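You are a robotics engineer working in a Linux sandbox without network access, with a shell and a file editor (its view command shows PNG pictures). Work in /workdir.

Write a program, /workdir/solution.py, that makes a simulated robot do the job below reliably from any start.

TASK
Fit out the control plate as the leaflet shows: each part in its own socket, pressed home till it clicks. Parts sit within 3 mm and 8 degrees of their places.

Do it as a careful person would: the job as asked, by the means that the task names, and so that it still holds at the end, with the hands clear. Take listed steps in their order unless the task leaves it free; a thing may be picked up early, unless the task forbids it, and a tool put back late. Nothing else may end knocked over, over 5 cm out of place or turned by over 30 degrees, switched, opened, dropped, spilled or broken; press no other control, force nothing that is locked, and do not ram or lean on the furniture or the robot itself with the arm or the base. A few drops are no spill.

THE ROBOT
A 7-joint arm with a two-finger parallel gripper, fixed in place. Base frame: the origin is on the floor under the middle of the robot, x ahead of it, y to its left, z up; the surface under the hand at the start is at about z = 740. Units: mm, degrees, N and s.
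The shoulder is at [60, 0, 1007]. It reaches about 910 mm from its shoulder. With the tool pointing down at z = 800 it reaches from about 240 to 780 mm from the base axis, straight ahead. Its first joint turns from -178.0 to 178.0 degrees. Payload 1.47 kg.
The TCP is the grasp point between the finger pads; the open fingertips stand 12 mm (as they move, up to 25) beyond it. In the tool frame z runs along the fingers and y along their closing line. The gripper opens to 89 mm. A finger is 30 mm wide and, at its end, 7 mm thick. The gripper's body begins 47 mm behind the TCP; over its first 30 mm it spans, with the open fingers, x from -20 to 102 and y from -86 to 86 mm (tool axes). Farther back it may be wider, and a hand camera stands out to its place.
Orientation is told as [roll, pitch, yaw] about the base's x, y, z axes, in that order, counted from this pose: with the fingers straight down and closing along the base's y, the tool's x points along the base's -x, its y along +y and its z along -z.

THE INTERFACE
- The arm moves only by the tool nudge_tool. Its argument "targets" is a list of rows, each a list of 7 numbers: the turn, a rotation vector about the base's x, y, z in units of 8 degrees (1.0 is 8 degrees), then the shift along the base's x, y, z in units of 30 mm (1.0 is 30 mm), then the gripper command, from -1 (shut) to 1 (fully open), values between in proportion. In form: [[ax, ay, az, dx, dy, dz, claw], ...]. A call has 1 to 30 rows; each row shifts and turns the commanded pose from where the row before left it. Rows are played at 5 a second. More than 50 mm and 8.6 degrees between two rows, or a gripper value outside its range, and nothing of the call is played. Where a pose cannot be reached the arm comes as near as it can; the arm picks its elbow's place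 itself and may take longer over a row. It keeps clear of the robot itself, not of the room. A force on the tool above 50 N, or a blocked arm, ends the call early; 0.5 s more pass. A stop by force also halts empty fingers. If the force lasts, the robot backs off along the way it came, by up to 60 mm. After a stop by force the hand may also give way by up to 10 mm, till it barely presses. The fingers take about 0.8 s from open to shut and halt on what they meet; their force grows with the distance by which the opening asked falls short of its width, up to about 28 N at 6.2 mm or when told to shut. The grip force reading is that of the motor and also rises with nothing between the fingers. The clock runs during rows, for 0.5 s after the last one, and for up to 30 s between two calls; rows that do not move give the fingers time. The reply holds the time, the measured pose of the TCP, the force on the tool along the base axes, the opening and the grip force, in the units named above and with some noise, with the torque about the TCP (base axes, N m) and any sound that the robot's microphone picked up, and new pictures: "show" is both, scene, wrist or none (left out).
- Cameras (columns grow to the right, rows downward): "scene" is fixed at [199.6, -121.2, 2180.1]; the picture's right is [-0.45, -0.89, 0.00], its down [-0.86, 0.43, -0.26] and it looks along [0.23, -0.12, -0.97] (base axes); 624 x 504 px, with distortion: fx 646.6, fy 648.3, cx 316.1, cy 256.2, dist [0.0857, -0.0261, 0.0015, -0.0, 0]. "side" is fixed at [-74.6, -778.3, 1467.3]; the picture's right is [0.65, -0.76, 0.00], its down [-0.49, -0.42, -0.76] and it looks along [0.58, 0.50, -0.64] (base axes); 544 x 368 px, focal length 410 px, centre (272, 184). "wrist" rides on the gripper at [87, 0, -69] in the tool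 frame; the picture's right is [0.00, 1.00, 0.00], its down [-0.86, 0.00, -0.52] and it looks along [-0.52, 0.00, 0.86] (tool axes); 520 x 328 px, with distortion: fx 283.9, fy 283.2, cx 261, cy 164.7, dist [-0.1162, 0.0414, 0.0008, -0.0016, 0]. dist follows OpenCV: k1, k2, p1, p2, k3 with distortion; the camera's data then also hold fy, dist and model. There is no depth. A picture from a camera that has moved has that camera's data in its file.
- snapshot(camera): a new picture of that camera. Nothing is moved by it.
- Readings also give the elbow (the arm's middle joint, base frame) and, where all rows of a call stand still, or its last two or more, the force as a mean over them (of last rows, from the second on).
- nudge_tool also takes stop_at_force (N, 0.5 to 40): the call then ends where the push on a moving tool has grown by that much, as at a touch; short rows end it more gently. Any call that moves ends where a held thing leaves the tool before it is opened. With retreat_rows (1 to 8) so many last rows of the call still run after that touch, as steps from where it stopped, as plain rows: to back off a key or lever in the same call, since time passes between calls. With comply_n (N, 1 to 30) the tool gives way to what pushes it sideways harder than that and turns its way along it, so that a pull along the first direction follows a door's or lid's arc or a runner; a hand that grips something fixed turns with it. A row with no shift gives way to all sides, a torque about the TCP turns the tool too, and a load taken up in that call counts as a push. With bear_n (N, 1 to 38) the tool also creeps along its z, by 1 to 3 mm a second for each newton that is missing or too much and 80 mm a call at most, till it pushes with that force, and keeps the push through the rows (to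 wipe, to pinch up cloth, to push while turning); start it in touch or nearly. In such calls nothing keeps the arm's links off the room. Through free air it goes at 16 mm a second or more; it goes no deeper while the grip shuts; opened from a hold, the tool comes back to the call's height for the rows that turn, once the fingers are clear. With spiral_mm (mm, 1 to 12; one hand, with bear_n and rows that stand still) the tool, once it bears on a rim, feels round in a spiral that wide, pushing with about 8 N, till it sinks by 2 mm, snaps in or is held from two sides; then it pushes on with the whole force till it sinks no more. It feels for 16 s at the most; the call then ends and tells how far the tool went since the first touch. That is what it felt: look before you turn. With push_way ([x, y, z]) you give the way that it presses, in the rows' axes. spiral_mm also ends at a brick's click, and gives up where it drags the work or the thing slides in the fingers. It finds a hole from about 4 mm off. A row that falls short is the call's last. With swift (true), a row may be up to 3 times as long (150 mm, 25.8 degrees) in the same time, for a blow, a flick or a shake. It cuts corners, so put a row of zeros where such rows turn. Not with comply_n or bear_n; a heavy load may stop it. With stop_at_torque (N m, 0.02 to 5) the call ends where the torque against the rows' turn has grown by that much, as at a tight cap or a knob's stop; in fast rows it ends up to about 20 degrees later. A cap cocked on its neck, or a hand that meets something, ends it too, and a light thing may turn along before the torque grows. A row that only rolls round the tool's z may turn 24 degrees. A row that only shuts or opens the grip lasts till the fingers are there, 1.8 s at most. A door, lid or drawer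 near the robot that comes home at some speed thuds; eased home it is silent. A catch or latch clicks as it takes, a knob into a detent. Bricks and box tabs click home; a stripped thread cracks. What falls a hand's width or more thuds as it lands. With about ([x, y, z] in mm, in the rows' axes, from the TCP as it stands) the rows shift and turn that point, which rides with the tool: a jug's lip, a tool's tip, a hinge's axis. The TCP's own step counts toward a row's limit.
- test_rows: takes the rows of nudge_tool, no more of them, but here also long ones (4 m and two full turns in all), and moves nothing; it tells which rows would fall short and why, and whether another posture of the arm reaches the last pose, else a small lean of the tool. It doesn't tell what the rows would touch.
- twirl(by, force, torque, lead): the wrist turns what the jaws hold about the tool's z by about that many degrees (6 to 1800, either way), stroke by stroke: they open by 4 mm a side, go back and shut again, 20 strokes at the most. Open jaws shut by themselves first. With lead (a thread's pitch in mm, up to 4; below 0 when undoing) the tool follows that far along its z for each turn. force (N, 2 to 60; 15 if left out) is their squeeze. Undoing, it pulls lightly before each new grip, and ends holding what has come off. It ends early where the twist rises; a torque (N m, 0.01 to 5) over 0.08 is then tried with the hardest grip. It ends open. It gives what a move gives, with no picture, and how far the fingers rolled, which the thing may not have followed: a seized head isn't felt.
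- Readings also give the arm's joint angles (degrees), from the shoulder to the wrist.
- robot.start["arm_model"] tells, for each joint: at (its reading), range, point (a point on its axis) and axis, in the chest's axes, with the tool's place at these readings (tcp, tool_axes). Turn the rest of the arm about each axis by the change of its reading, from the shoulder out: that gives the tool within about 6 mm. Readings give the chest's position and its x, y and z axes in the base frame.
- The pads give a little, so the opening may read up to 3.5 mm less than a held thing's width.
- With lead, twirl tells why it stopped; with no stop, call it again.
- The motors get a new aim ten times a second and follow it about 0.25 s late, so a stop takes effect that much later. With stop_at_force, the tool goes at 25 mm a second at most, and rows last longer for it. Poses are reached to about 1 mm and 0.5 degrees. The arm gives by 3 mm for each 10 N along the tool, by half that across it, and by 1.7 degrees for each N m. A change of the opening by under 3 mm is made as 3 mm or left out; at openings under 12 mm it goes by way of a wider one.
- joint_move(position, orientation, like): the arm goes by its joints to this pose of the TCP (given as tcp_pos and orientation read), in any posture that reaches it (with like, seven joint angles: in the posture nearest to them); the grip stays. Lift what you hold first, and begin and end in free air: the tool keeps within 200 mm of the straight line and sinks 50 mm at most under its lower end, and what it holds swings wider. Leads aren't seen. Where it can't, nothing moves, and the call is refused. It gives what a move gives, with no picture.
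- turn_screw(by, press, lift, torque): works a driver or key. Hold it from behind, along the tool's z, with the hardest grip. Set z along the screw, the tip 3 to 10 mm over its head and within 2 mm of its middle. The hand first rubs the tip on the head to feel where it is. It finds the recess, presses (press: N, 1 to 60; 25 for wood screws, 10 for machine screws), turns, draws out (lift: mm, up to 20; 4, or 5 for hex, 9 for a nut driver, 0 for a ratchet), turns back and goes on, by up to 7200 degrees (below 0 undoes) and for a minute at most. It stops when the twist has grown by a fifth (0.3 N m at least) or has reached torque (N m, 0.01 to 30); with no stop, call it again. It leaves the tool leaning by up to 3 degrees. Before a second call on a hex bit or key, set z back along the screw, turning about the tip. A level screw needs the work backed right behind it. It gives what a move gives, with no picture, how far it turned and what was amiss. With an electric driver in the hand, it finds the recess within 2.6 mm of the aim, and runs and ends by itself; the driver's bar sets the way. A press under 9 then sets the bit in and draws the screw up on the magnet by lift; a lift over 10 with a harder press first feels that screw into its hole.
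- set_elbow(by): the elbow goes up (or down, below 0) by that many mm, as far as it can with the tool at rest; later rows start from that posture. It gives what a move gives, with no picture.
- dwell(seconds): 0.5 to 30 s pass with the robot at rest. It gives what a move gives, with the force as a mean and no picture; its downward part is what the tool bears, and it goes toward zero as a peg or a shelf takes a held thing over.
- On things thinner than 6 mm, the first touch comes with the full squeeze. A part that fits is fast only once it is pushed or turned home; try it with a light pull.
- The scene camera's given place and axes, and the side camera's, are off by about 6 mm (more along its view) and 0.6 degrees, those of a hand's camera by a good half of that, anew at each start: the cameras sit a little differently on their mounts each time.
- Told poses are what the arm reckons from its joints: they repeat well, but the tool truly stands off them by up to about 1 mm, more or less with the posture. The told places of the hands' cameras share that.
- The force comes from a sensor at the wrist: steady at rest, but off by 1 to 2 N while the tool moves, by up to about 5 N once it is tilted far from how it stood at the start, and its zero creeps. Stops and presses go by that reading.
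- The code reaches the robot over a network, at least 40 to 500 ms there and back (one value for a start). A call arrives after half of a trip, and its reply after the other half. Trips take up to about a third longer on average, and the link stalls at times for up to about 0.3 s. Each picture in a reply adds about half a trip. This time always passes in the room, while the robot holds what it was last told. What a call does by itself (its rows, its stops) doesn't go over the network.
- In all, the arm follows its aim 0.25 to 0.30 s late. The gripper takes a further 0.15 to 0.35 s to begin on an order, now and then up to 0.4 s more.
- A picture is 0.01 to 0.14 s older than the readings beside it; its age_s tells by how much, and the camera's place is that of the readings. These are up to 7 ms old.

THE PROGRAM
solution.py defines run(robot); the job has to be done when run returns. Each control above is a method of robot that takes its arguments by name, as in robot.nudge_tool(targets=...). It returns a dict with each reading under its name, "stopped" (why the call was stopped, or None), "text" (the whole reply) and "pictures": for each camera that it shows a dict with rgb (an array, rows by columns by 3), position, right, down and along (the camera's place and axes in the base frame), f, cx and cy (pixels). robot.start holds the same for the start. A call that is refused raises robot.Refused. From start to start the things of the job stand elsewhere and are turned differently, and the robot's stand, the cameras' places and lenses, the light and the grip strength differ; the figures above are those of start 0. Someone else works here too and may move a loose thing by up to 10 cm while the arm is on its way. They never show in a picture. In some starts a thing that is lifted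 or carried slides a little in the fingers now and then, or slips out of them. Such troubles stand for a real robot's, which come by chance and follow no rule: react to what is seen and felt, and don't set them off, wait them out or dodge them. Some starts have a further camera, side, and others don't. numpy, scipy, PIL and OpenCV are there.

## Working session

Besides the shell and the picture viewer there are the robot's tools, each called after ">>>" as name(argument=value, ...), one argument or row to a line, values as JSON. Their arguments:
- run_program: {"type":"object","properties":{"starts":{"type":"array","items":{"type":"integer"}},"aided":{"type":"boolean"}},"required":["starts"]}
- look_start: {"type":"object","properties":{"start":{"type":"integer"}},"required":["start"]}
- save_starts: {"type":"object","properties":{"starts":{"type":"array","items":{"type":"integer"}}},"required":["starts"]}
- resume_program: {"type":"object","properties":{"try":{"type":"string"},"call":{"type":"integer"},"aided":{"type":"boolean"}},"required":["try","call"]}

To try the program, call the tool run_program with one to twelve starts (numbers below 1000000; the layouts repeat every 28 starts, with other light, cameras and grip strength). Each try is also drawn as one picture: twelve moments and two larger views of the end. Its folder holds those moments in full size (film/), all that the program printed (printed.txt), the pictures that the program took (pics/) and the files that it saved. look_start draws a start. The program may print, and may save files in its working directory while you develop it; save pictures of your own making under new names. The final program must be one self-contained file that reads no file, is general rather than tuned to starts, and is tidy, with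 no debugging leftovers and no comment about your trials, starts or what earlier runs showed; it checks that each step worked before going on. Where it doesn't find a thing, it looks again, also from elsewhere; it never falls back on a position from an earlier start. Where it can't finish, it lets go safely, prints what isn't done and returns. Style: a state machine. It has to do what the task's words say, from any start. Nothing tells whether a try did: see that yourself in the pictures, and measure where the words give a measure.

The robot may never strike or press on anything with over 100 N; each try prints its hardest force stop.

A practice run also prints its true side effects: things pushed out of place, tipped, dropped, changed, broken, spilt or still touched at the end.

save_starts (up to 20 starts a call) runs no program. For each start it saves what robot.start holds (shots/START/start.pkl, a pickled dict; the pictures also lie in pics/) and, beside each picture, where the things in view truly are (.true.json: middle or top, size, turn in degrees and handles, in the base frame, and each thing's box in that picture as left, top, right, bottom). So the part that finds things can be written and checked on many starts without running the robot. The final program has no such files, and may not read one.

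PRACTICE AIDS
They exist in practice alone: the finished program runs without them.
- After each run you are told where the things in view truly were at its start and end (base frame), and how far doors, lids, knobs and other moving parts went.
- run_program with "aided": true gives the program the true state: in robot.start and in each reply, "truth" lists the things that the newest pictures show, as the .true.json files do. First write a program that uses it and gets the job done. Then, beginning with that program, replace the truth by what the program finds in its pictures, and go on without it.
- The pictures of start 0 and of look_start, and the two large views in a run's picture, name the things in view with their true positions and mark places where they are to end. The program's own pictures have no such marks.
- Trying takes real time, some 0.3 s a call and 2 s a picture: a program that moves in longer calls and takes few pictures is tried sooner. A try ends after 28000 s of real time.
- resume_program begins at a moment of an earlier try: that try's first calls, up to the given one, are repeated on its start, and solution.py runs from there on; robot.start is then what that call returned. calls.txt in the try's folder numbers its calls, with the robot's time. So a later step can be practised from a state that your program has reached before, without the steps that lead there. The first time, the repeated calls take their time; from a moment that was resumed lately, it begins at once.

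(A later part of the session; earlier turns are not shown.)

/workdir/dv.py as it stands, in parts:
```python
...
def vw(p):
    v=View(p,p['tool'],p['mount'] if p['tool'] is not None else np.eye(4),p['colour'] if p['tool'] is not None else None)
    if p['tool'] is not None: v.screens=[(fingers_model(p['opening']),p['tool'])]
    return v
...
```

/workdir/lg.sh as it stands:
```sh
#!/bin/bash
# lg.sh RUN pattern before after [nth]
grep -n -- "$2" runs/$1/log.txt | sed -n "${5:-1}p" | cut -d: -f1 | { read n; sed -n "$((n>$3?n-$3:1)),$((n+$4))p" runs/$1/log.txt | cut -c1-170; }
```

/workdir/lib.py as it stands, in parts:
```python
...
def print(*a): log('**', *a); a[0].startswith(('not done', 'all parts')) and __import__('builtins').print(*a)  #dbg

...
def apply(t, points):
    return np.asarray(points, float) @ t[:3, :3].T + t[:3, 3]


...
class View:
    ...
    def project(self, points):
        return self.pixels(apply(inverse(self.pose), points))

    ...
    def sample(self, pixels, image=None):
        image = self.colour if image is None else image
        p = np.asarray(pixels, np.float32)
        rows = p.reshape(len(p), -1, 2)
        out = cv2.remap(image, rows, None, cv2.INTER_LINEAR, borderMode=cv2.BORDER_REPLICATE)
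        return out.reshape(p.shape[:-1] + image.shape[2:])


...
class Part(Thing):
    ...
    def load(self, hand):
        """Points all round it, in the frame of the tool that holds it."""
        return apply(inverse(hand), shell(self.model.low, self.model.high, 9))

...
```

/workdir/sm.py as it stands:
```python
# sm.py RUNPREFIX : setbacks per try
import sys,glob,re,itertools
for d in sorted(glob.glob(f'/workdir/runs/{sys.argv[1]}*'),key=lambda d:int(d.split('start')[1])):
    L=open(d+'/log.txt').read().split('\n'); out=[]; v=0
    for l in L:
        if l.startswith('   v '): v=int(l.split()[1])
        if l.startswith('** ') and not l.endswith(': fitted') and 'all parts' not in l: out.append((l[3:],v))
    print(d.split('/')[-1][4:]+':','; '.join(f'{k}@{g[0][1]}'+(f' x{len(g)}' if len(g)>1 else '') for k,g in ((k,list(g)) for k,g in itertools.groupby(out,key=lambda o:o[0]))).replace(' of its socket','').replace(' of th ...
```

>>> run_program(
  starts=[108,109,110,111,112,113,114,115,116,117,118,119],
  aided=true,
)

```text
start 108: the program ran to its end; ended at 1742 s after 846 calls; force stops 0; side effects: none; picture: runs/023_start108/film.png
truly, at the start (base frame, mm): control plate middle [559.0, -233.0, 762.0], turned -88.0 degrees; control box middle [660.0, 117.0, 767.0], turned 110.0 degrees; orange relay middle [382.0, -110.0, 751.0], turned 52.0 degrees; blue relay middle [416.0, -190.0, 751.0], turned -105.0 degrees; yellow relay middle [392.0, -631.0, 751.0], turned -79.0 degrees; flame card middle [535.0, 42.0, 770.0], turned -90.0 degrees; green terminal plug middle [305.0, -66.0, 748.0], turned 49.0 degrees; brown terminal plug middle [462.0, -14.0, 748.0], turned 19.0 degrees; white terminal plug middle [328.0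, -145.0, 748.0], turned 12.0 degrees; ceramic fuse middle [355.0, -333.0, 747.0], turned 134.0 degrees; ceramic fuse middle [459.0, -460.0, 747.0], turned -170.0 degrees; fuse cover middle [668.0, -543.0, 753.0], turned 34.0 degrees; red lamp lens middle [745.0, -401.0, 749.0], turned 177.0 degrees; green lamp lens middle [411.0, 89.0, 749.0], turned 66.0 degrees; timer knob middle [662.0, -57.0, 749.0], turned 164.0 degrees; plug block middle [535.0, 75.0, 746.0], turned -90.0 degrees
truly, at the end (base frame, mm): control plate middle [559.0, -233.0, 762.0], turned -88.0 degrees; control box middle [602.0, -173.0, 781.0], turned -88.0 degrees; orange relay middle [606.0, -269.0, 777.0], turned -88.0 degrees; blue relay middle [608.0, -310.0, 777.0], turned -88.0 degrees; yellow relay middle [609.0, -351.0, 777.0], turned -88.0 degrees; flame card middle [605.0, -230.0, 779.0], turned -88.0 degrees; green terminal plug middle [505.0, -127.0, 767.0], turned -88.0 degrees; brown terminal plug middle [507.0, -177.0, 767.0], turned -88.0 degrees; white terminal plug middle [508.0, -215.0, 767.0], turned -88.0 degrees; ceramic fuse middle [500.0, -275.0, 769.0], turned 92.0 degrees; ceramic fuse middle [525.0, -274.0, 769.0], turned 92.0 degrees; fuse cover middle [512.0, -274.0, 769.0], turned 92.0 degrees; red lamp lens middle [534.0, -328.0, 768.0], turned 128.0 degrees; green lamp lens middle [496.0, -329.0, 768.0], turned -45.0 degrees; timer knob middle [517.0, -359.0, 769.0], turned -88.0 degrees; plug block middle [535.0, 75.0, 746.0], turned -90.0 degrees
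all parts are fitted

start 109: the program ran to its end; ended at 1039 s after 660 calls; force stops 0; side effects: none; picture: runs/023_start109/film.png
truly, at the start (base frame, mm): control plate middle [385.0, -203.0, 762.0], turned -8.0 degrees; control box middle [390.0, -31.0, 767.0], turned -9.0 degrees; orange relay middle [514.0, -530.0, 751.0], turned -4.0 degrees; blue relay middle [322.0, -514.0, 751.0], turned 146.0 degrees; yellow relay middle [490.0, -592.0, 751.0], turned -109.0 degrees; flame card middle [538.0, 77.0, 770.0], turned -93.0 degrees; green terminal plug middle [697.0, -199.0, 748.0], turned -19.0 degrees; brown terminal plug middle [460.0, 14.0, 748.0], turned 3.0 degrees; white terminal plug middle [607.0, -47.0, 748.0], turned -89.0 degrees; ceramic fuse middle [648.0, -279.0, 747.0], turned -42.0 degrees; ceramic fuse middle [634.0, -341.0, 747.0], turned -139.0 degrees; fuse cover middle [430.0, -385.0, 753.0], turned -26.0 degrees; red lamp lens middle [707.0, -384.0, 749.0], turned 70.0 degrees; green lamp lens middle [591.0, 2.0, 749.0], turned -2.0 degrees; timer knob middle [371.0, 137.0, 749.0], turned -60.0 degrees; fuse cradle middle [560.0, -445.0, 744.0], turned -90.0 degrees
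truly, at the end (base frame, mm): control plate middle [385.0, -203.0, 762.0], turned -8.0 degrees; control box middle [334.0, -149.0, 781.0], turned -8.0 degrees; orange relay middle [429.0, -163.0, 777.0], turned -8.0 degrees; blue relay middle [469.0, -169.0, 777.0], turned -8.0 degrees; yellow relay middle [510.0, -176.0, 777.0], turned -8.0 degrees; flame card middle [391.0, -158.0, 779.0], turned -8.0 degrees; green terminal plug middle [271.0, -237.0, 767.0], turned -8.0 degrees; brown terminal plug middle [321.0, -244.0, 767.0], turned -8.0 degrees; white terminal plug middle [358.0, -250.0, 767.0], turned -9.0 degrees; ceramic fuse middle [415.0, -269.0, 769.0], turned -8.0 degrees; ceramic fuse middle [419.0, -244.0, 770.0], turned 172.0 degrees; fuse cover middle [416.0, -257.0, 769.0], turned -8.0 degrees; red lamp lens middle [474.0, -245.0, 768.0], turned 119.0 degrees; green lamp lens middle [468.0, -283.0, 768.0], turned -11.0 degrees; timer knob middle [502.0, -268.0, 769.0], turned -9.0 degrees; plug block middle [539.0, 110.0, 746.0], turned -93.0 degrees
all parts are fitted

start 110: the program ran to its end; ended at 1374 s after 782 calls; force stops 0; side effects: none; picture: runs/023_start110/film.png
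truly, at the start (base frame, mm): control plate middle [649.0, -97.0, 762.0], turned -90.0 degrees; control box middle [586.0, 353.0, 767.0], turned 131.0 degrees; orange relay middle [692.0, -482.0, 751.0], turned -178.0 degrees; blue relay middle [467.0, -121.0, 751.0], turned 173.0 degrees; yellow relay middle [740.0, -278.0, 751.0], turned 27.0 degrees; flame card middle [635.0, 192.0, 770.0], turned -90.0 degrees; green terminal plug middle [755.0, 170.0, 748.0], turned -97.0 degrees; brown terminal plug middle [570.0, 105.0, 748.0], turned 96.0 degrees; white terminal plug middle [437.0, 97.0, 748.0], turned -35.0 degrees; ceramic fuse middle [452.0, -289.0, 747.0], turned 51.0 degrees; ceramic fuse middle [764.0, -35.0, 747.0], turned 81.0 degrees; fuse cover middle [498.0, -372.0, 753.0], turned -177.0 degrees; red lamp lens middle [573.0, -395.0, 749.0], turned 109.0 degrees; green lamp lens middle [824.0, 231.0, 749.0], turned 31.0 degrees; timer knob middle [887.0, 169.0, 749.0], turned -174.0 degrees; fuse cradle middle [660.0, -295.0, 744.0], turned -90.0 degrees
truly, at the end (base frame, mm): control plate middle [649.0, -97.0, 762.0], turned -91.0 degrees; control box middle [695.0, -39.0, 781.0], turned -91.0 degrees; orange relay middle [694.0, -135.0, 777.0], turned -91.0 degrees; blue relay middle [694.0, -176.0, 777.0], turned -91.0 degrees; yellow relay middle [694.0, -217.0, 777.0], turned -91.0 degrees; flame card middle [695.0, -96.0, 779.0], turned -91.0 degrees; green terminal plug middle [600.0, 12.0, 767.0], turned -91.0 degrees; brown terminal plug middle [599.0, -38.0, 767.0], turned -91.0 degrees; white terminal plug middle [599.0, -77.0, 767.0], turned -91.0 degrees; ceramic fuse middle [588.0, -136.0, 769.0], turned -91.0 degrees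; ceramic fuse middle [613.0, -136.0, 769.0], turned 89.0 degrees; fuse cover middle [601.0, -135.0, 769.0], turned 89.0 degrees; red lamp lens middle [620.0, -191.0, 768.0], turned 59.0 degrees; green lamp lens middle [582.0, -190.0, 768.0], turned -78.0 degrees; timer knob middle [601.0, -221.0, 769.0], turned -91.0 degrees; plug block middle [635.0, 225.0, 746.0], turned -90.0 degrees
all parts are fitted

start 111: the program ran to its end; ended at 1238 s after 773 calls; force stops 0; side effects: none; picture: runs/023_start111/film.png
truly, at the start (base frame, mm): control plate middle [530.0, -123.0, 762.0], turned -152.0 degrees; control box middle [444.0, 74.0, 767.0], turned 122.0 degrees; orange relay middle [755.0, -192.0, 751.0], turned -62.0 degrees; blue relay middle [451.0, -552.0, 751.0], turned 143.0 degrees; yellow relay middle [496.0, -314.0, 751.0], turned 175.0 degrees; flame card middle [585.0, 142.0, 770.0], turned -90.0 degrees; green terminal plug middle [604.0, 294.0, 748.0], turned -150.0 degrees; brown terminal plug middle [467.0, 154.0, 748.0], turned 51.0 degrees; white terminal plug middle [569.0, 97.0, 748.0], turned 17.0 degrees; ceramic fuse middle [724.0, -258.0, 747.0], turned 85.0 degrees; ceramic fuse middle [374.0, -366.0, 747.0], turned 180.0 degrees; fuse cover middle [694.0, -432.0, 753.0], turned -178.0 degrees; red lamp lens middle [585.0, -435.0, 749.0], turned 138.0 degrees; green lamp lens middle [767.0, -24.0, 749.0], turned 115.0 degrees; timer knob middle [839.0, 192.0, 749.0], turned 146.0 degrees; plug block middle [585.0, 175.0, 746.0], turned -90.0 degrees
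truly, at the end (base frame, mm): control plate middle [530.0, -123.0, 762.0], turned -152.0 degrees; control box middle [603.0, -136.0, 780.0], turned -152.0 degrees; orange relay middle [518.0, -181.0, 777.0], turned -152.0 degrees; blue relay middle [482.0, -200.0, 777.0], turned -152.0 degrees; yellow relay middle [446.0, -220.0, 777.0], turned -152.0 degrees; flame card middle [553.0, -163.0, 779.0], turned -152.0 degrees; green terminal plug middle [603.0, -28.0, 767.0], turned -152.0 degrees; brown terminal plug middle [559.0, -51.0, 767.0], turned -152.0 degrees; white terminal plug middle [525.0, -69.0, 767.0], turned -152.0 degrees; ceramic fuse middle [468.0, -87.0, 770.0], turned -152.0 degrees; ceramic fuse middle [480.0, -109.0, 769.0], turned -152.0 degrees; fuse cover middle [473.0, -98.0, 769.0], turned -152.0 degrees; red lamp lens middle [434.0, -142.0, 768.0], turned -139.0 degrees; green lamp lens middle [416.0, -108.0, 768.0], turned 93.0 degrees; timer knob middle [398.0, -140.0, 769.0], turned -152.0 degrees; plug block middle [585.0, 175.0, 746.0], turned -90.0 degrees
all parts are fitted

start 112: the program ran to its end; ended at 1329 s after 769 calls; force stops 0; side effects: none; picture: runs/023_start112/film.png
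truly, at the start (base frame, mm): control plate middle [584.0, -251.0, 762.0], turned -91.0 degrees; control box middle [407.0, -108.0, 767.0], turned 50.0 degrees; orange relay middle [442.0, -341.0, 751.0], turned 166.0 degrees; blue relay middle [366.0, -572.0, 751.0], turned 42.0 degrees; yellow relay middle [715.0, -228.0, 751.0], turned -72.0 degrees; flame card middle [617.0, 16.0, 770.0], turned -98.0 degrees; green terminal plug middle [645.0, 150.0, 748.0], turned 83.0 degrees; brown terminal plug middle [719.0, -132.0, 748.0], turned -124.0 degrees; white terminal plug middle [389.0, -10.0, 748.0], turned 157.0 degrees; ceramic fuse middle [523.0, -570.0, 747.0], turned -120.0 degrees; ceramic fuse middle [437.0, -245.0, 747.0], turned -6.0 degrees; fuse cover middle [402.0, -461.0, 753.0], turned -142.0 degrees; red lamp lens middle [557.0, -626.0, 749.0], turned -154.0 degrees; green lamp lens middle [403.0, -199.0, 749.0], turned -24.0 degrees; timer knob middle [743.0, -75.0, 749.0], turned 88.0 degrees; plug block middle [621.0, 48.0, 746.0], turned -98.0 degrees
truly, at the end (base frame, mm): control plate middle [584.0, -251.0, 762.0], turned -91.0 degrees; control box middle [631.0, -194.0, 781.0], turned -91.0 degrees; orange relay middle [630.0, -290.0, 777.0], turned -91.0 degrees; blue relay middle [629.0, -331.0, 777.0], turned -91.0 degrees; yellow relay middle [629.0, -372.0, 777.0], turned -91.0 degrees; flame card middle [631.0, -251.0, 779.0], turned -91.0 degrees; green terminal plug middle [535.0, -143.0, 767.0], turned -91.0 degrees; brown terminal plug middle [535.0, -193.0, 767.0], turned -91.0 degrees; white terminal plug middle [534.0, -231.0, 767.0], turned -91.0 degrees; ceramic fuse middle [523.0, -290.0, 770.0], turned -91.0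 degrees; ceramic fuse middle [548.0, -290.0, 769.0], turned -91.0 degrees; fuse cover middle [536.0, -290.0, 769.0], turned -90.0 degrees; red lamp lens middle [555.0, -345.0, 768.0], turned -171.0 degrees; green lamp lens middle [517.0, -344.0, 768.0], turned -91.0 degrees; timer knob middle [536.0, -376.0, 769.0], turned -89.0 degrees; plug block middle [621.0, 48.0, 746.0], turned -98.0 degrees
all parts are fitted

start 113: the program ran to its end; ended at 1360 s after 809 calls; force stops 0; side effects: none; picture: runs/023_start113/film.png
truly, at the start (base frame, mm): control plate middle [540.0, -140.0, 762.0], turned -90.0 degrees; control box middle [566.0, 76.0, 767.0], turned 21.0 degrees; orange relay middle [670.0, -210.0, 751.0], turned -25.0 degrees; blue relay middle [415.0, -427.0, 751.0], turned 116.0 degrees; yellow relay middle [580.0, -418.0, 751.0], turned 156.0 degrees; flame card middle [556.0, 163.0, 770.0], turned -104.0 degrees; green terminal plug middle [683.0, 23.0, 748.0], turned 94.0 degrees; brown terminal plug middle [406.0, 102.0, 748.0], turned 35.0 degrees; white terminal plug middle [354.0, -93.0, 748.0], turned -96.0 degrees; ceramic fuse middle [356.0, -478.0, 747.0], turned 75.0 degrees; ceramic fuse middle [387.0, -232.0, 747.0], turned -168.0 degrees; fuse cover middle [530.0, -547.0, 753.0], turned -97.0 degrees; red lamp lens middle [452.0, -310.0, 749.0], turned 178.0 degrees; green lamp lens middle [486.0, 63.0, 749.0], turned -22.0 degrees; timer knob middle [412.0, -176.0, 749.0], turned -171.0 degrees; fuse cradle middle [560.0, -345.0, 744.0], turned -90.0 degrees
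truly, at the end (base frame, mm): control plate middle [540.0, -140.0, 762.0], turned -90.0 degrees; control box middle [586.0, -82.0, 781.0], turned -90.0 degrees; orange relay middle [586.0, -178.0, 777.0], turned -90.0 degrees; blue relay middle [586.0, -219.0, 777.0], turned -90.0 degrees; yellow relay middle [586.0, -260.0, 777.0], turned -90.0 degrees; flame card middle [586.0, -139.0, 779.0], turned -90.0 degrees; green terminal plug middle [490.0, -32.0, 767.0], turned -90.0 degrees; brown terminal plug middle [490.0, -82.0, 767.0], turned -90.0 degrees; white terminal plug middle [490.0, -120.0, 767.0], turned -90.0 degrees; ceramic fuse middle [480.0, -179.0, 769.0], turned 90.0 degrees; ceramic fuse middle [505.0, -180.0, 769.0], turned 90.0 degrees; fuse cover middle [492.0, -179.0, 769.0], turned -90.0 degrees; red lamp lens middle [512.0, -234.0, 768.0], turned 162.0 degrees; green lamp lens middle [474.0, -234.0, 768.0], turned -121.0 degrees; timer knob middle [493.0, -265.0, 769.0], turned -90.0 degrees; plug block middle [564.0, 195.0, 746.0], turned -104.0 degrees
all parts are fitted

start 114: the program ran to its end; ended at 1393 s after 717 calls; force stops 0; side effects: none; picture: runs/023_start114/film.png
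truly, at the start (base frame, mm): control plate middle [403.0, -191.0, 762.0], turned -8.0 degrees; control box middle [656.0, -47.0, 767.0], turned 54.0 degrees; orange relay middle [572.0, -36.0, 751.0], turned -15.0 degrees; blue relay middle [628.0, -143.0, 751.0], turned -135.0 degrees; yellow relay middle [549.0, -500.0, 751.0], turned -55.0 degrees; flame card middle [563.0, 88.0, 770.0], turned -87.0 degrees; green terminal plug middle [504.0, -35.0, 748.0], turned -16.0 degrees; brown terminal plug middle [692.0, 57.0, 748.0], turned 165.0 degrees; white terminal plug middle [685.0, 209.0, 748.0], turned -39.0 degrees; ceramic fuse middle [431.0, -505.0, 747.0], turned -36.0 degrees; ceramic fuse middle [679.0, -248.0, 747.0], turned -172.0 degrees; fuse cover middle [354.0, -376.0, 753.0], turned -138.0 degrees; red lamp lens middle [717.0, -502.0, 749.0], turned -32.0 degrees; green lamp lens middle [624.0, -246.0, 749.0], turned 98.0 degrees; timer knob middle [414.0, 218.0, 749.0], turned 128.0 degrees
truly, at the end (base frame, mm): control plate middle [403.0, -191.0, 762.0], turned -8.0 degrees; control box middle [352.0, -137.0, 781.0], turned -8.0 degrees; orange relay middle [447.0, -151.0, 777.0], turned -8.0 degrees; blue relay middle [487.0, -157.0, 777.0], turned -8.0 degrees; yellow relay middle [528.0, -163.0, 777.0], turned -8.0 degrees; flame card middle [408.0, -145.0, 779.0], turned -8.0 degrees; green terminal plug middle [289.0, -224.0, 767.0], turned -8.0 degrees; brown terminal plug middle [338.0, -232.0, 767.0], turned -9.0 degrees; white terminal plug middle [376.0, -237.0, 767.0], turned -9.0 degrees; ceramic fuse middle [432.0, -256.0, 769.0], turned -8.0 degrees; ceramic fuse middle [437.0, -232.0, 769.0], turned 172.0 degrees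; fuse cover middle [434.0, -244.0, 769.0], turned -9.0 degrees; red lamp lens middle [491.0, -232.0, 768.0], turned 7.0 degrees; green lamp lens middle [486.0, -270.0, 768.0], turned 101.0 degrees; timer knob middle [519.0, -255.0, 769.0], turned -7.0 degrees; plug block middle [561.0, 121.0, 746.0], turned -87.0 degrees
all parts are fitted

start 115: the program ran to its end; ended at 1413 s after 778 calls; force stops 0; side effects: none; picture: runs/023_start115/film.png
truly, at the start (base frame, mm): control plate middle [645.0, -38.0, 762.0], turned 95.0 degrees; control box middle [470.0, -105.0, 767.0], turned 38.0 degrees; orange relay middle [505.0, -229.0, 751.0], turned -82.0 degrees; blue relay middle [449.0, -384.0, 751.0], turned 171.0 degrees; yellow relay middle [395.0, -503.0, 751.0], turned -35.0 degrees; flame card middle [585.0, 192.0, 770.0], turned -90.0 degrees; green terminal plug middle [739.0, 225.0, 748.0], turned 93.0 degrees; brown terminal plug middle [469.0, -9.0, 748.0], turned -58.0 degrees; white terminal plug middle [505.0, 77.0, 748.0], turned -140.0 degrees; ceramic fuse middle [399.0, -219.0, 747.0], turned -83.0 degrees; ceramic fuse middle [708.0, -236.0, 747.0], turned 113.0 degrees; fuse cover middle [640.0, -441.0, 753.0], turned -23.0 degrees; red lamp lens middle [695.0, -359.0, 749.0], turned -56.0 degrees; green lamp lens middle [421.0, 327.0, 749.0], turned 147.0 degrees; timer knob middle [499.0, 134.0, 749.0], turned 139.0 degrees
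truly, at the end (base frame, mm): control plate middle [644.0, -38.0, 762.0], turned 95.0 degrees; control box middle [603.0, -99.0, 780.0], turned 95.0 degrees; orange relay middle [595.0, -4.0, 777.0], turned 95.0 degrees; blue relay middle [592.0, 37.0, 777.0], turned 95.0 degrees; yellow relay middle [588.0, 78.0, 777.0], turned 95.0 degrees; flame card middle [599.0, -43.0, 779.0], turned 95.0 degrees; green terminal plug middle [703.0, -141.0, 767.0], turned 94.0 degrees; brown terminal plug middle [699.0, -92.0, 767.0], turned 95.0 degrees; white terminal plug middle [696.0, -53.0, 767.0], turned 95.0 degrees; ceramic fuse middle [676.0, 4.0, 769.0], turned -85.0 degrees; ceramic fuse middle [701.0, 6.0, 769.0], turned 95.0 degrees; fuse cover middle [689.0, 5.0, 769.0], turned -85.0 degrees; red lamp lens middle [664.0, 58.0, 768.0], turned 133.0 degrees; green lamp lens middle [702.0, 62.0, 768.0], turned -167.0 degrees; timer knob middle [680.0, 91.0, 769.0], turned 96.0 degrees; plug block middle [585.0, 225.0, 746.0], turned -90.0 degrees
all parts are fitted

start 116: the program ran to its end; ended at 1886 s after 947 calls; force stops 0; side effects: none; picture: runs/023_start116/film.png
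truly, at the start (base frame, mm): control plate middle [590.0, -140.0, 762.0], turned -90.0 degrees; control box middle [409.0, -62.0, 767.0], turned 90.0 degrees; orange relay middle [372.0, -214.0, 751.0], turned 55.0 degrees; blue relay middle [732.0, -283.0, 751.0], turned 66.0 degrees; yellow relay middle [406.0, -592.0, 751.0], turned 80.0 degrees; flame card middle [464.0, 164.0, 770.0], turned -115.0 degrees; green terminal plug middle [726.0, 149.0, 748.0], turned -165.0 degrees; brown terminal plug middle [741.0, 30.0, 748.0], turned 71.0 degrees; white terminal plug middle [648.0, 290.0, 748.0], turned 103.0 degrees; ceramic fuse middle [404.0, -346.0, 747.0], turned 95.0 degrees; ceramic fuse middle [722.0, -196.0, 747.0], turned 54.0 degrees; fuse cover middle [724.0, -439.0, 753.0], turned 137.0 degrees; red lamp lens middle [437.0, -415.0, 749.0], turned -30.0 degrees; green lamp lens middle [403.0, 24.0, 749.0], turned 14.0 degrees; timer knob middle [719.0, -131.0, 749.0], turned 127.0 degrees; fuse cradle middle [610.0, -345.0, 744.0], turned -90.0 degrees
truly, at the end (base frame, mm): control plate middle [590.0, -140.0, 762.0], turned -90.0 degrees; control box middle [636.0, -82.0, 781.0], turned -90.0 degrees; orange relay middle [636.0, -178.0, 777.0], turned -90.0 degrees; blue relay middle [636.0, -219.0, 777.0], turned -90.0 degrees; yellow relay middle [636.0, -260.0, 777.0], turned -90.0 degrees; flame card middle [637.0, -139.0, 779.0], turned -90.0 degrees; green terminal plug middle [540.0, -32.0, 767.0], turned -90.0 degrees; brown terminal plug middle [540.0, -82.0, 767.0], turned -90.0 degrees; white terminal plug middle [540.0, -120.0, 767.0], turned -90.0 degrees; ceramic fuse middle [555.0, -180.0, 770.0], turned 90.0 degrees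; ceramic fuse middle [530.0, -180.0, 769.0], turned -90.0 degrees; fuse cover middle [542.0, -179.0, 769.0], turned 90.0 degrees; red lamp lens middle [562.0, -234.0, 768.0], turned -78.0 degrees; green lamp lens middle [524.0, -234.0, 768.0], turned -75.0 degrees; timer knob middle [543.0, -265.0, 769.0], turned -90.0 degrees; plug block middle [478.0, 194.0, 746.0], turned -115.0 degrees
all parts are fitted

start 117: the program ran to its end; ended at 1059 s after 647 calls; force stops 0; side effects: none; picture: runs/023_start117/film.png
truly, at the start (base frame, mm): control plate middle [536.0, 206.0, 762.0], turned -91.0 degrees; control box middle [334.0, 293.0, 767.0], turned -84.0 degrees; orange relay middle [380.0, -122.0, 751.0], turned 121.0 degrees; blue relay middle [482.0, -99.0, 751.0], turned -175.0 degrees; yellow relay middle [527.0, -228.0, 751.0], turned 27.0 degrees; flame card middle [477.0, 514.0, 770.0], turned -93.0 degrees; green terminal plug middle [672.0, 305.0, 748.0], turned 149.0 degrees; brown terminal plug middle [591.0, 579.0, 748.0], turned 11.0 degrees; white terminal plug middle [541.0, 403.0, 748.0], turned -155.0 degrees; ceramic fuse middle [331.0, 172.0, 747.0], turned -20.0 degrees; ceramic fuse middle [655.0, 38.0, 747.0], turned -75.0 degrees; fuse cover middle [426.0, -28.0, 753.0], turned 103.0 degrees; red lamp lens middle [761.0, -119.0, 749.0], turned 33.0 degrees; green lamp lens middle [336.0, 424.0, 749.0], turned 151.0 degrees; timer knob middle [669.0, 230.0, 749.0], turned -134.0 degrees; fuse cradle middle [560.0, 5.0, 744.0], turned -90.0 degrees
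truly, at the end (base frame, mm): control plate middle [536.0, 206.0, 762.0], turned -91.0 degrees; control box middle [584.0, 263.0, 780.0], turned -91.0 degrees; orange relay middle [581.0, 167.0, 777.0], turned -91.0 degrees; blue relay middle [580.0, 126.0, 777.0], turned -91.0 degrees; yellow relay middle [579.0, 85.0, 777.0], turned -91.0 degrees; flame card middle [583.0, 206.0, 779.0], turned -91.0 degrees; green terminal plug middle [489.0, 316.0, 767.0], turned -91.0 degrees; brown terminal plug middle [488.0, 266.0, 767.0], turned -91.0 degrees; white terminal plug middle [487.0, 228.0, 767.0], turned -91.0 degrees; ceramic fuse middle [500.0, 169.0, 769.0], turned 89.0 degrees; ceramic fuse middle [475.0, 170.0, 770.0], turned 89.0 degrees; fuse cover middle [487.0, 169.0, 769.0], turned -91.0 degrees; red lamp lens middle [506.0, 113.0, 768.0], turned 51.0 degrees; green lamp lens middle [468.0, 114.0, 768.0], turned 169.0 degrees; timer knob middle [486.0, 83.0, 769.0], turned -91.0 degrees; fuse cradle middle [560.0, 5.0, 744.0], turned -90.0 degrees
all parts are fitted

start 118: the program ran to its end; ended at 1172 s after 729 calls; force stops 0; side effects: none; picture: runs/023_start118/film.png
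truly, at the start (base frame, mm): control plate middle [613.0, 181.0, 762.0], turned 96.0 degrees; control box middle [395.0, 211.0, 767.0], turned -129.0 degrees; orange relay middle [434.0, 38.0, 751.0], turned 23.0 degrees; blue relay middle [480.0, -110.0, 751.0], turned 68.0 degrees; yellow relay middle [429.0, 127.0, 751.0], turned 77.0 degrees; flame card middle [615.0, 486.0, 770.0], turned -96.0 degrees; green terminal plug middle [628.0, 377.0, 748.0], turned 44.0 degrees; brown terminal plug middle [377.0, 427.0, 748.0], turned 167.0 degrees; white terminal plug middle [539.0, 403.0, 748.0], turned 2.0 degrees; ceramic fuse middle [514.0, -22.0, 747.0], turned 171.0 degrees; ceramic fuse middle [743.0, 44.0, 747.0], turned 99.0 degrees; fuse cover middle [464.0, -281.0, 753.0], turned -146.0 degrees; red lamp lens middle [712.0, -125.0, 749.0], turned -111.0 degrees; green lamp lens middle [751.0, 162.0, 749.0], turned -26.0 degrees; timer knob middle [493.0, 430.0, 749.0], turned 78.0 degrees; fuse cradle middle [610.0, -45.0, 744.0], turned -90.0 degrees
truly, at the end (base frame, mm): control plate middle [611.0, 182.0, 762.0], turned 97.0 degrees; control box middle [572.0, 119.0, 781.0], turned 97.0 degrees; orange relay middle [561.0, 214.0, 777.0], turned 97.0 degrees; blue relay middle [556.0, 255.0, 777.0], turned 97.0 degrees; yellow relay middle [551.0, 296.0, 777.0], turned 97.0 degrees; flame card middle [566.0, 176.0, 779.0], turned 97.0 degrees; green terminal plug middle [673.0, 80.0, 767.0], turned 96.0 degrees; brown terminal plug middle [667.0, 131.0, 767.0], turned 97.0 degrees; white terminal plug middle [663.0, 168.0, 767.0], turned 96.0 degrees; ceramic fuse middle [642.0, 225.0, 769.0], turned -83.0 degrees; ceramic fuse middle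 [667.0, 228.0, 769.0], turned -83.0 degrees; fuse cover middle [654.0, 226.0, 769.0], turned -84.0 degrees; red lamp lens middle [628.0, 279.0, 768.0], turned -1.0 degrees; green lamp lens middle [666.0, 283.0, 768.0], turned 17.0 degrees; timer knob middle [643.0, 312.0, 769.0], turned 98.0 degrees; fuse cradle middle [610.0, -45.0, 744.0], turned -90.0 degrees
all parts are fitted

start 119: the program ran to its end; ended at 1262 s after 726 calls; force stops 0; side effects: none; picture: runs/023_start119/film.png
truly, at the start (base frame, mm): control plate middle [430.0, 76.0, 762.0], turned -175.0 degrees; control box middle [685.0, 200.0, 767.0], turned 169.0 degrees; orange relay middle [723.0, -168.0, 751.0], turned 123.0 degrees; blue relay middle [610.0, -347.0, 751.0], turned -156.0 degrees; yellow relay middle [544.0, -260.0, 751.0], turned 24.0 degrees; flame card middle [566.0, 378.0, 770.0], turned -60.0 degrees; green terminal plug middle [626.0, 314.0, 748.0], turned 125.0 degrees; brown terminal plug middle [757.0, 263.0, 748.0], turned -2.0 degrees; white terminal plug middle [449.0, 262.0, 748.0], turned 55.0 degrees; ceramic fuse middle [428.0, -104.0, 747.0], turned -118.0 degrees; ceramic fuse middle [539.0, -174.0, 747.0], turned -108.0 degrees; fuse cover middle [741.0, -86.0, 753.0], turned 63.0 degrees; red lamp lens middle [515.0, -325.0, 749.0], turned -11.0 degrees; green lamp lens middle [627.0, 56.0, 749.0], turned -63.0 degrees; timer knob middle [753.0, 86.0, 749.0], turned 139.0 degrees; plug block middle [549.0, 407.0, 746.0], turned -60.0 degrees
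truly, at the end (base frame, mm): control plate middle [430.0, 76.0, 762.0], turned -175.0 degrees; control box middle [491.0, 35.0, 781.0], turned -175.0 degrees; orange relay middle [396.0, 27.0, 777.0], turned -175.0 degrees; blue relay middle [355.0, 24.0, 777.0], turned -175.0 degrees; yellow relay middle [314.0, 20.0, 777.0], turned -175.0 degrees; flame card middle [434.0, 30.0, 779.0], turned -175.0 degrees; green terminal plug middle [534.0, 135.0, 767.0], turned -175.0 degrees; brown terminal plug middle [484.0, 131.0, 767.0], turned -175.0 degrees; white terminal plug middle [445.0, 128.0, 767.0], turned -175.0 degrees; ceramic fuse middle [386.0, 133.0, 769.0], turned -175.0 degrees; ceramic fuse middle [388.0, 108.0, 769.0], turned 5.0 degrees; fuse cover middle [387.0, 121.0, 769.0], turned 5.0 degrees; red lamp lens middle [334.0, 96.0, 768.0], turned 43.0 degrees; green lamp lens middle [330.0, 134.0, 768.0], turned -73.0 degrees; timer knob middle [301.0, 112.0, 769.0], turned -176.0 degrees; fuse cradle middle [610.0, -145.0, 744.0], turned -90.0 degrees
all parts are fitted
```

```bash
cd /workdir; python3 sm.py 023; grep -l Traceback runs/023*/log.txt; grep -h "seen" runs/02[23]*/log.txt | awk '$NF=="False"' | wc -l; grep -h "pushed" runs/02[23]*/log.txt | sed 's/.*\] \[//; s/\]//' | awk '{print int($3/5)*5}' | sort -n | uniq -c
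```

```text
start108: flame card: slipped out@21 x2; orange relay: no room for the hand@40 | presses 0
start109: control box: has moved@16; fuse 1: stayed on the rim@64 | presses 0
start110: control box: has moved@16 | presses 0
start111: control box: slipped out@16; fuse 1: slipped out@68; fuse 1: stayed on the rim@72; fuse cover: slid@81 x2 | presses 0
start112:  | presses 0
start113: green plug: slipped out@49; green plug: slid@53 | presses 0
start114: fuse 2: stayed on the rim@70 x3 | presses 0
start115: orange relay: no room for the hand@26; blue relay: slid@33 | presses 1
start116: flame card: stayed on the rim@22; blue relay: slipped out@36; green plug: slipped out@53; brown plug: slipped out@62; white plug: slipped out@77 x2 | presses 0
start117:  | presses 0
start118: timer knob: stayed on the rim@86 | presses 0
start119: control box: has moved@16; green plug: stayed on the rim@54; white plug: stayed on the rim@67; fuse 1: stayed on the rim@72 | presses 0
3
      1 -5
    149 0
     55 10
    143 15
      1 20
```

View /workdir/runs/023_start116/film.png

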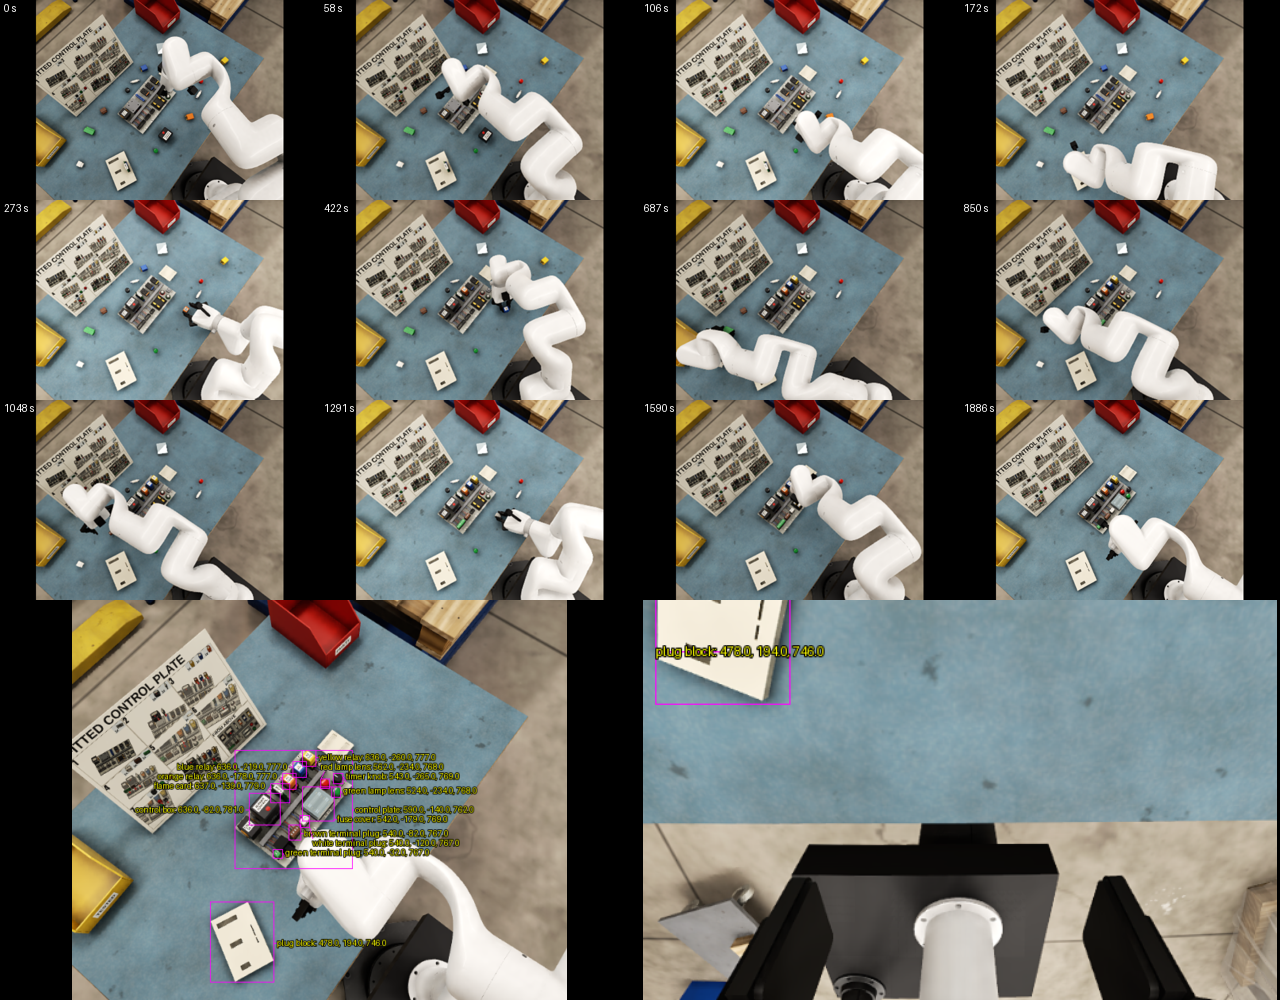

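```bash
cd /workdir && ./lg.sh 023_start114 "fuse 2: stayed" 10 34 | cut -c1-150; echo ======; ./lg.sh 023_start118 "knob: stayed" 10 14 | cut -c1-150; echo =====; ./lg.sh 023_start115 "no room" 14 22 | cut -c1-150
```

```text
1012 #514 GRASP fuse 2
   grip [-0.03 -0.52 -0.1 ] 14.0 27.9 [-0.1 -0.1 0.4]
1027 #522 CARRY fuse 2
   route (25, 2, [[75, -308], [39, -61]])
   v 70 held
   held [-0.26 0.02 -0.01 -0. 0.03 -0.03] 0.72 0.78
   plate [-0.1 -0.16 0.27] 0.1 0.76
1035 #527 INSERT fuse 2
   ready [-0.19 0.59 9.3 ] aim [-0.25 0.17 0. ]
   pushed [0.51 0.19 3.9 ] [0. 0.1 0.9] 0
** fuse 2: stayed on the rim of its socket
1049 #535 CARRY fuse 2
   v 71 held
   held [ 0.29 0.05 -0.52 -0. 0.37 -0.07] 0.76 0.75
   plate [-0.07 -0.18 0.26] 0.07 0.76
1051 #537 INSERT fuse 2
   ready [-0.56 0.32 8.53] aim [-0.64 0.23 -0. ]
   pushed [0.44 0.32 1.53] [ 0.2 -0.6 0.6] 0
** fuse 2: stayed on the rim of its socket
1061 #541 CARRY fuse 2
   v 72 held
   held [ 0.1 -0.08 -0.18 -0.01 0.01 0.02] 0.76 0.77
   plate [0.03 0.3 0.24] 0.09 0.77
1064 #543 INSERT fuse 2
   ready [-0.78 -0.1 8.42] aim [-0.84 0.26 -0. ]
   pushed [ 0.62 -0.1 1.72] [0. 0. 1.] 0
** fuse 2: stayed on the rim of its socket
1076 #549 CARRY fuse 2
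   v 73 held
   held [-0.06 -0.05 0. -0. 0.01 -0.03] 0.76 0.77
   plate [-0.19 0.12 0.4 ] 0.06 0.76
1079 #551 INSERT fuse 2
   ready [-1.07 0.28 9.07] aim [-0.84 0.26 -0. ]
   ~ 1085.7 snap stopped in row 17: the force on the tool changed by as much [ 433.6 -256.4 793.1]
   pushed [ 0.33 -0.12 -0.23] [1.7 0.7 0.3] 1
1091 #556 CHECK fuse 2
   v 74 check
   seen -1.81 0.73 0.7 0.86 True
** fuse 2: fitted
1095 #558 CHOOSE fuse 2
1095 #558 FIND fuse cover
   v 75 find
   found [ 0.22 0.12 -0.51] 1.8 up [-0. -0. 1.] 0.61 0.78 rival 0.0 key 
1101 #561 PLAN fuse cover
   move [ 355. -377. 740.] 0 73.8 53.8 65.8 fit
======
1088 #674 GRASP timer knob
   grip [ 0.02 -0.04 0.29] 23.2 27.9 [ 0.1 -0.2 0.1]
1096 #679 CARRY timer knob
   route (25, 2, [[260, 92], [125, -47]])
   v 86 held
   held [ 0.34 0.45 -2.02 0.1 0. -1.39] 0.56 0.87
   plate [-1.02 -0.26 0.09] 0.14 0.52
1101 #683 INSERT timer knob
   ready [ 0.06 -0.45 12.58] aim [-0.27 -0.14 0. ]
   pushed [ 1.66 0.05 10.88] [ 0.2 -0.2 0.3] 0
** timer knob: stayed on the rim of its socket
1114 #691 CARRY timer knob
   v 87 held
   held [-3.16 0.07 1.63 -0.02 5.65 -1.56] 0.57 0.9
   plate [-0.14 -0.07 -0.03] 0.12 0.51
1116 #693 INSERT timer knob
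   ready [-0.15 -0.05 11.68] aim [-0.26 -0.14 0. ]
   pushed [0.05 0.55 0.48] [-2.1 -1. 14.6] 0
   ~ 1130.0 snap  [644.8 312.9 789.7]
   again [ 0.15 0.15 -0.32] [ 0.5 0.3 16.8] 1
1138 #706 CHECK timer knob
   v 88 check
   seen -0.42 0.66 0.72 0.93 True
** timer knob: fitted
1141 #708 CHOOSE timer knob
=====
193 #92 FIND orange relay
   v 24 find
   found [-0.01 0.28 0.03] 3.17 up [1. 0. 0.] 0.67 0.97 rival -0.06 key 
197 #95 PLAN orange relay
   move [ 507. -249. 751.] -30 48.0 28.0 48.0 (60, array([ 480., -140.]))
197 #95 APPROACH orange relay
   v 25 approach
   found [ 0.08 0.16 -0.1 ] 0.58 up [1. 0. 0.] 0.76 0.77 rival -1.54 key 0.35
205 #99 GRASP orange relay
   grip [ 0.31 -0.26 0.39] 28.1 28.1 [ 0. -0.3 -0.7]
216 #105 CARRY orange relay
   route (25, 7, [[-169, 155], [-80, 192]])
   v 26 held
   held [ 1.01 0.19 1.84 -0.01 -2.67 0.08] 0.82 0.76
** orange relay: no room for the hand
236 #118 CARRY orange relay
   route (25, 2, [[-80, 192], [-92, 195]])
   v 27 held
   held [-0.2 0.09 -0.02 -0.03 -0.06 -0.05] 0.83 0.73
244 #123 SET_DOWN orange relay
   set [ 0.05 -0.27 0.17] [-1.7 -0.6 -0.5]
254 #128 PLAN orange relay
   move [ 480. -140. 740.] 0 42.0 22.0 30.0 fit
254 #128 APPROACH orange relay
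   v 28 approach
   found [-0.56 -0.17 0.26] 0.12 up [0. 0. 1.] 0.85 0.66 rival -1.51 key 0.35
269 #138 GRASP orange relay
   grip [-0.46 -0.04 0.49] 21.8 27.8 [-0.1 -0.1 -0.9]
281 #145 CARRY orange relay
   route (55, 3, [[-88, 173], [38, 130], [38, 46]])
   v 29 held
   held [ 0.47 -0.01 0.02 -0.15 -0.03 0.18] 0.83 0.55
   plate [-0.07 -0.02 0.03] 0.13 0.75
289 #150 INSERT orange relay
   ready [ 0.05 -0.19 10.01] aim [-0.3 0. 0. ]
   ~ 296.4 snap  [596.1 -3.4 802.8]
   pushed [0.75 0.41 0.71] [-4.8 -0.9 16.3] 1
```

```bash
cd /workdir && cat > chk_strips.py <<'E'
from dv import *
rows=[]
for d in sorted(glob.glob('runs/02[023]_*')):
    n=int(d.split('start')[1]); fs=sorted(glob.glob(d+'/v*_plate_*'))
    last=pickle.load(open(sorted(glob.glob(d+'/v*_find_*'))[0],'rb'))
    p=pickle.load(open(fs[0],'rb')); v=vw(dict(p,mount=last['mount'])); P=last['plate']
    g=np.stack(np.meshgrid(np.arange(-142,142,1.0),np.arange(86,-86,-1.0),[21.0]),-1)[:,:,0]
    rows.append((n%28,v.sample(v.project(apply(P,g)),v.rgb)))
seen={}
for k,im in rows: seen.setdefault(k,im)
print(sorted(seen))
ims=[seen[k] for k in sorted(seen)]; ims+= [ims[0]*0]*(-len(ims)%5)
m=np.vstack([np.hstack(ims[i:i+5]) for i in range(0,len(ims),5)])
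cv2.imwrite('/tmp/m.png',m[...,::-1])
E
timeout 300 python3 chk_strips.py
```

```text
[0, 1, 2, 3, 4, 5, 6, 7, 8, 9, 10, 11, 12, 13, 14, 15, 16, 17, 18, 19, 20, 21, 22, 23, 24, 25, 26, 27]
```

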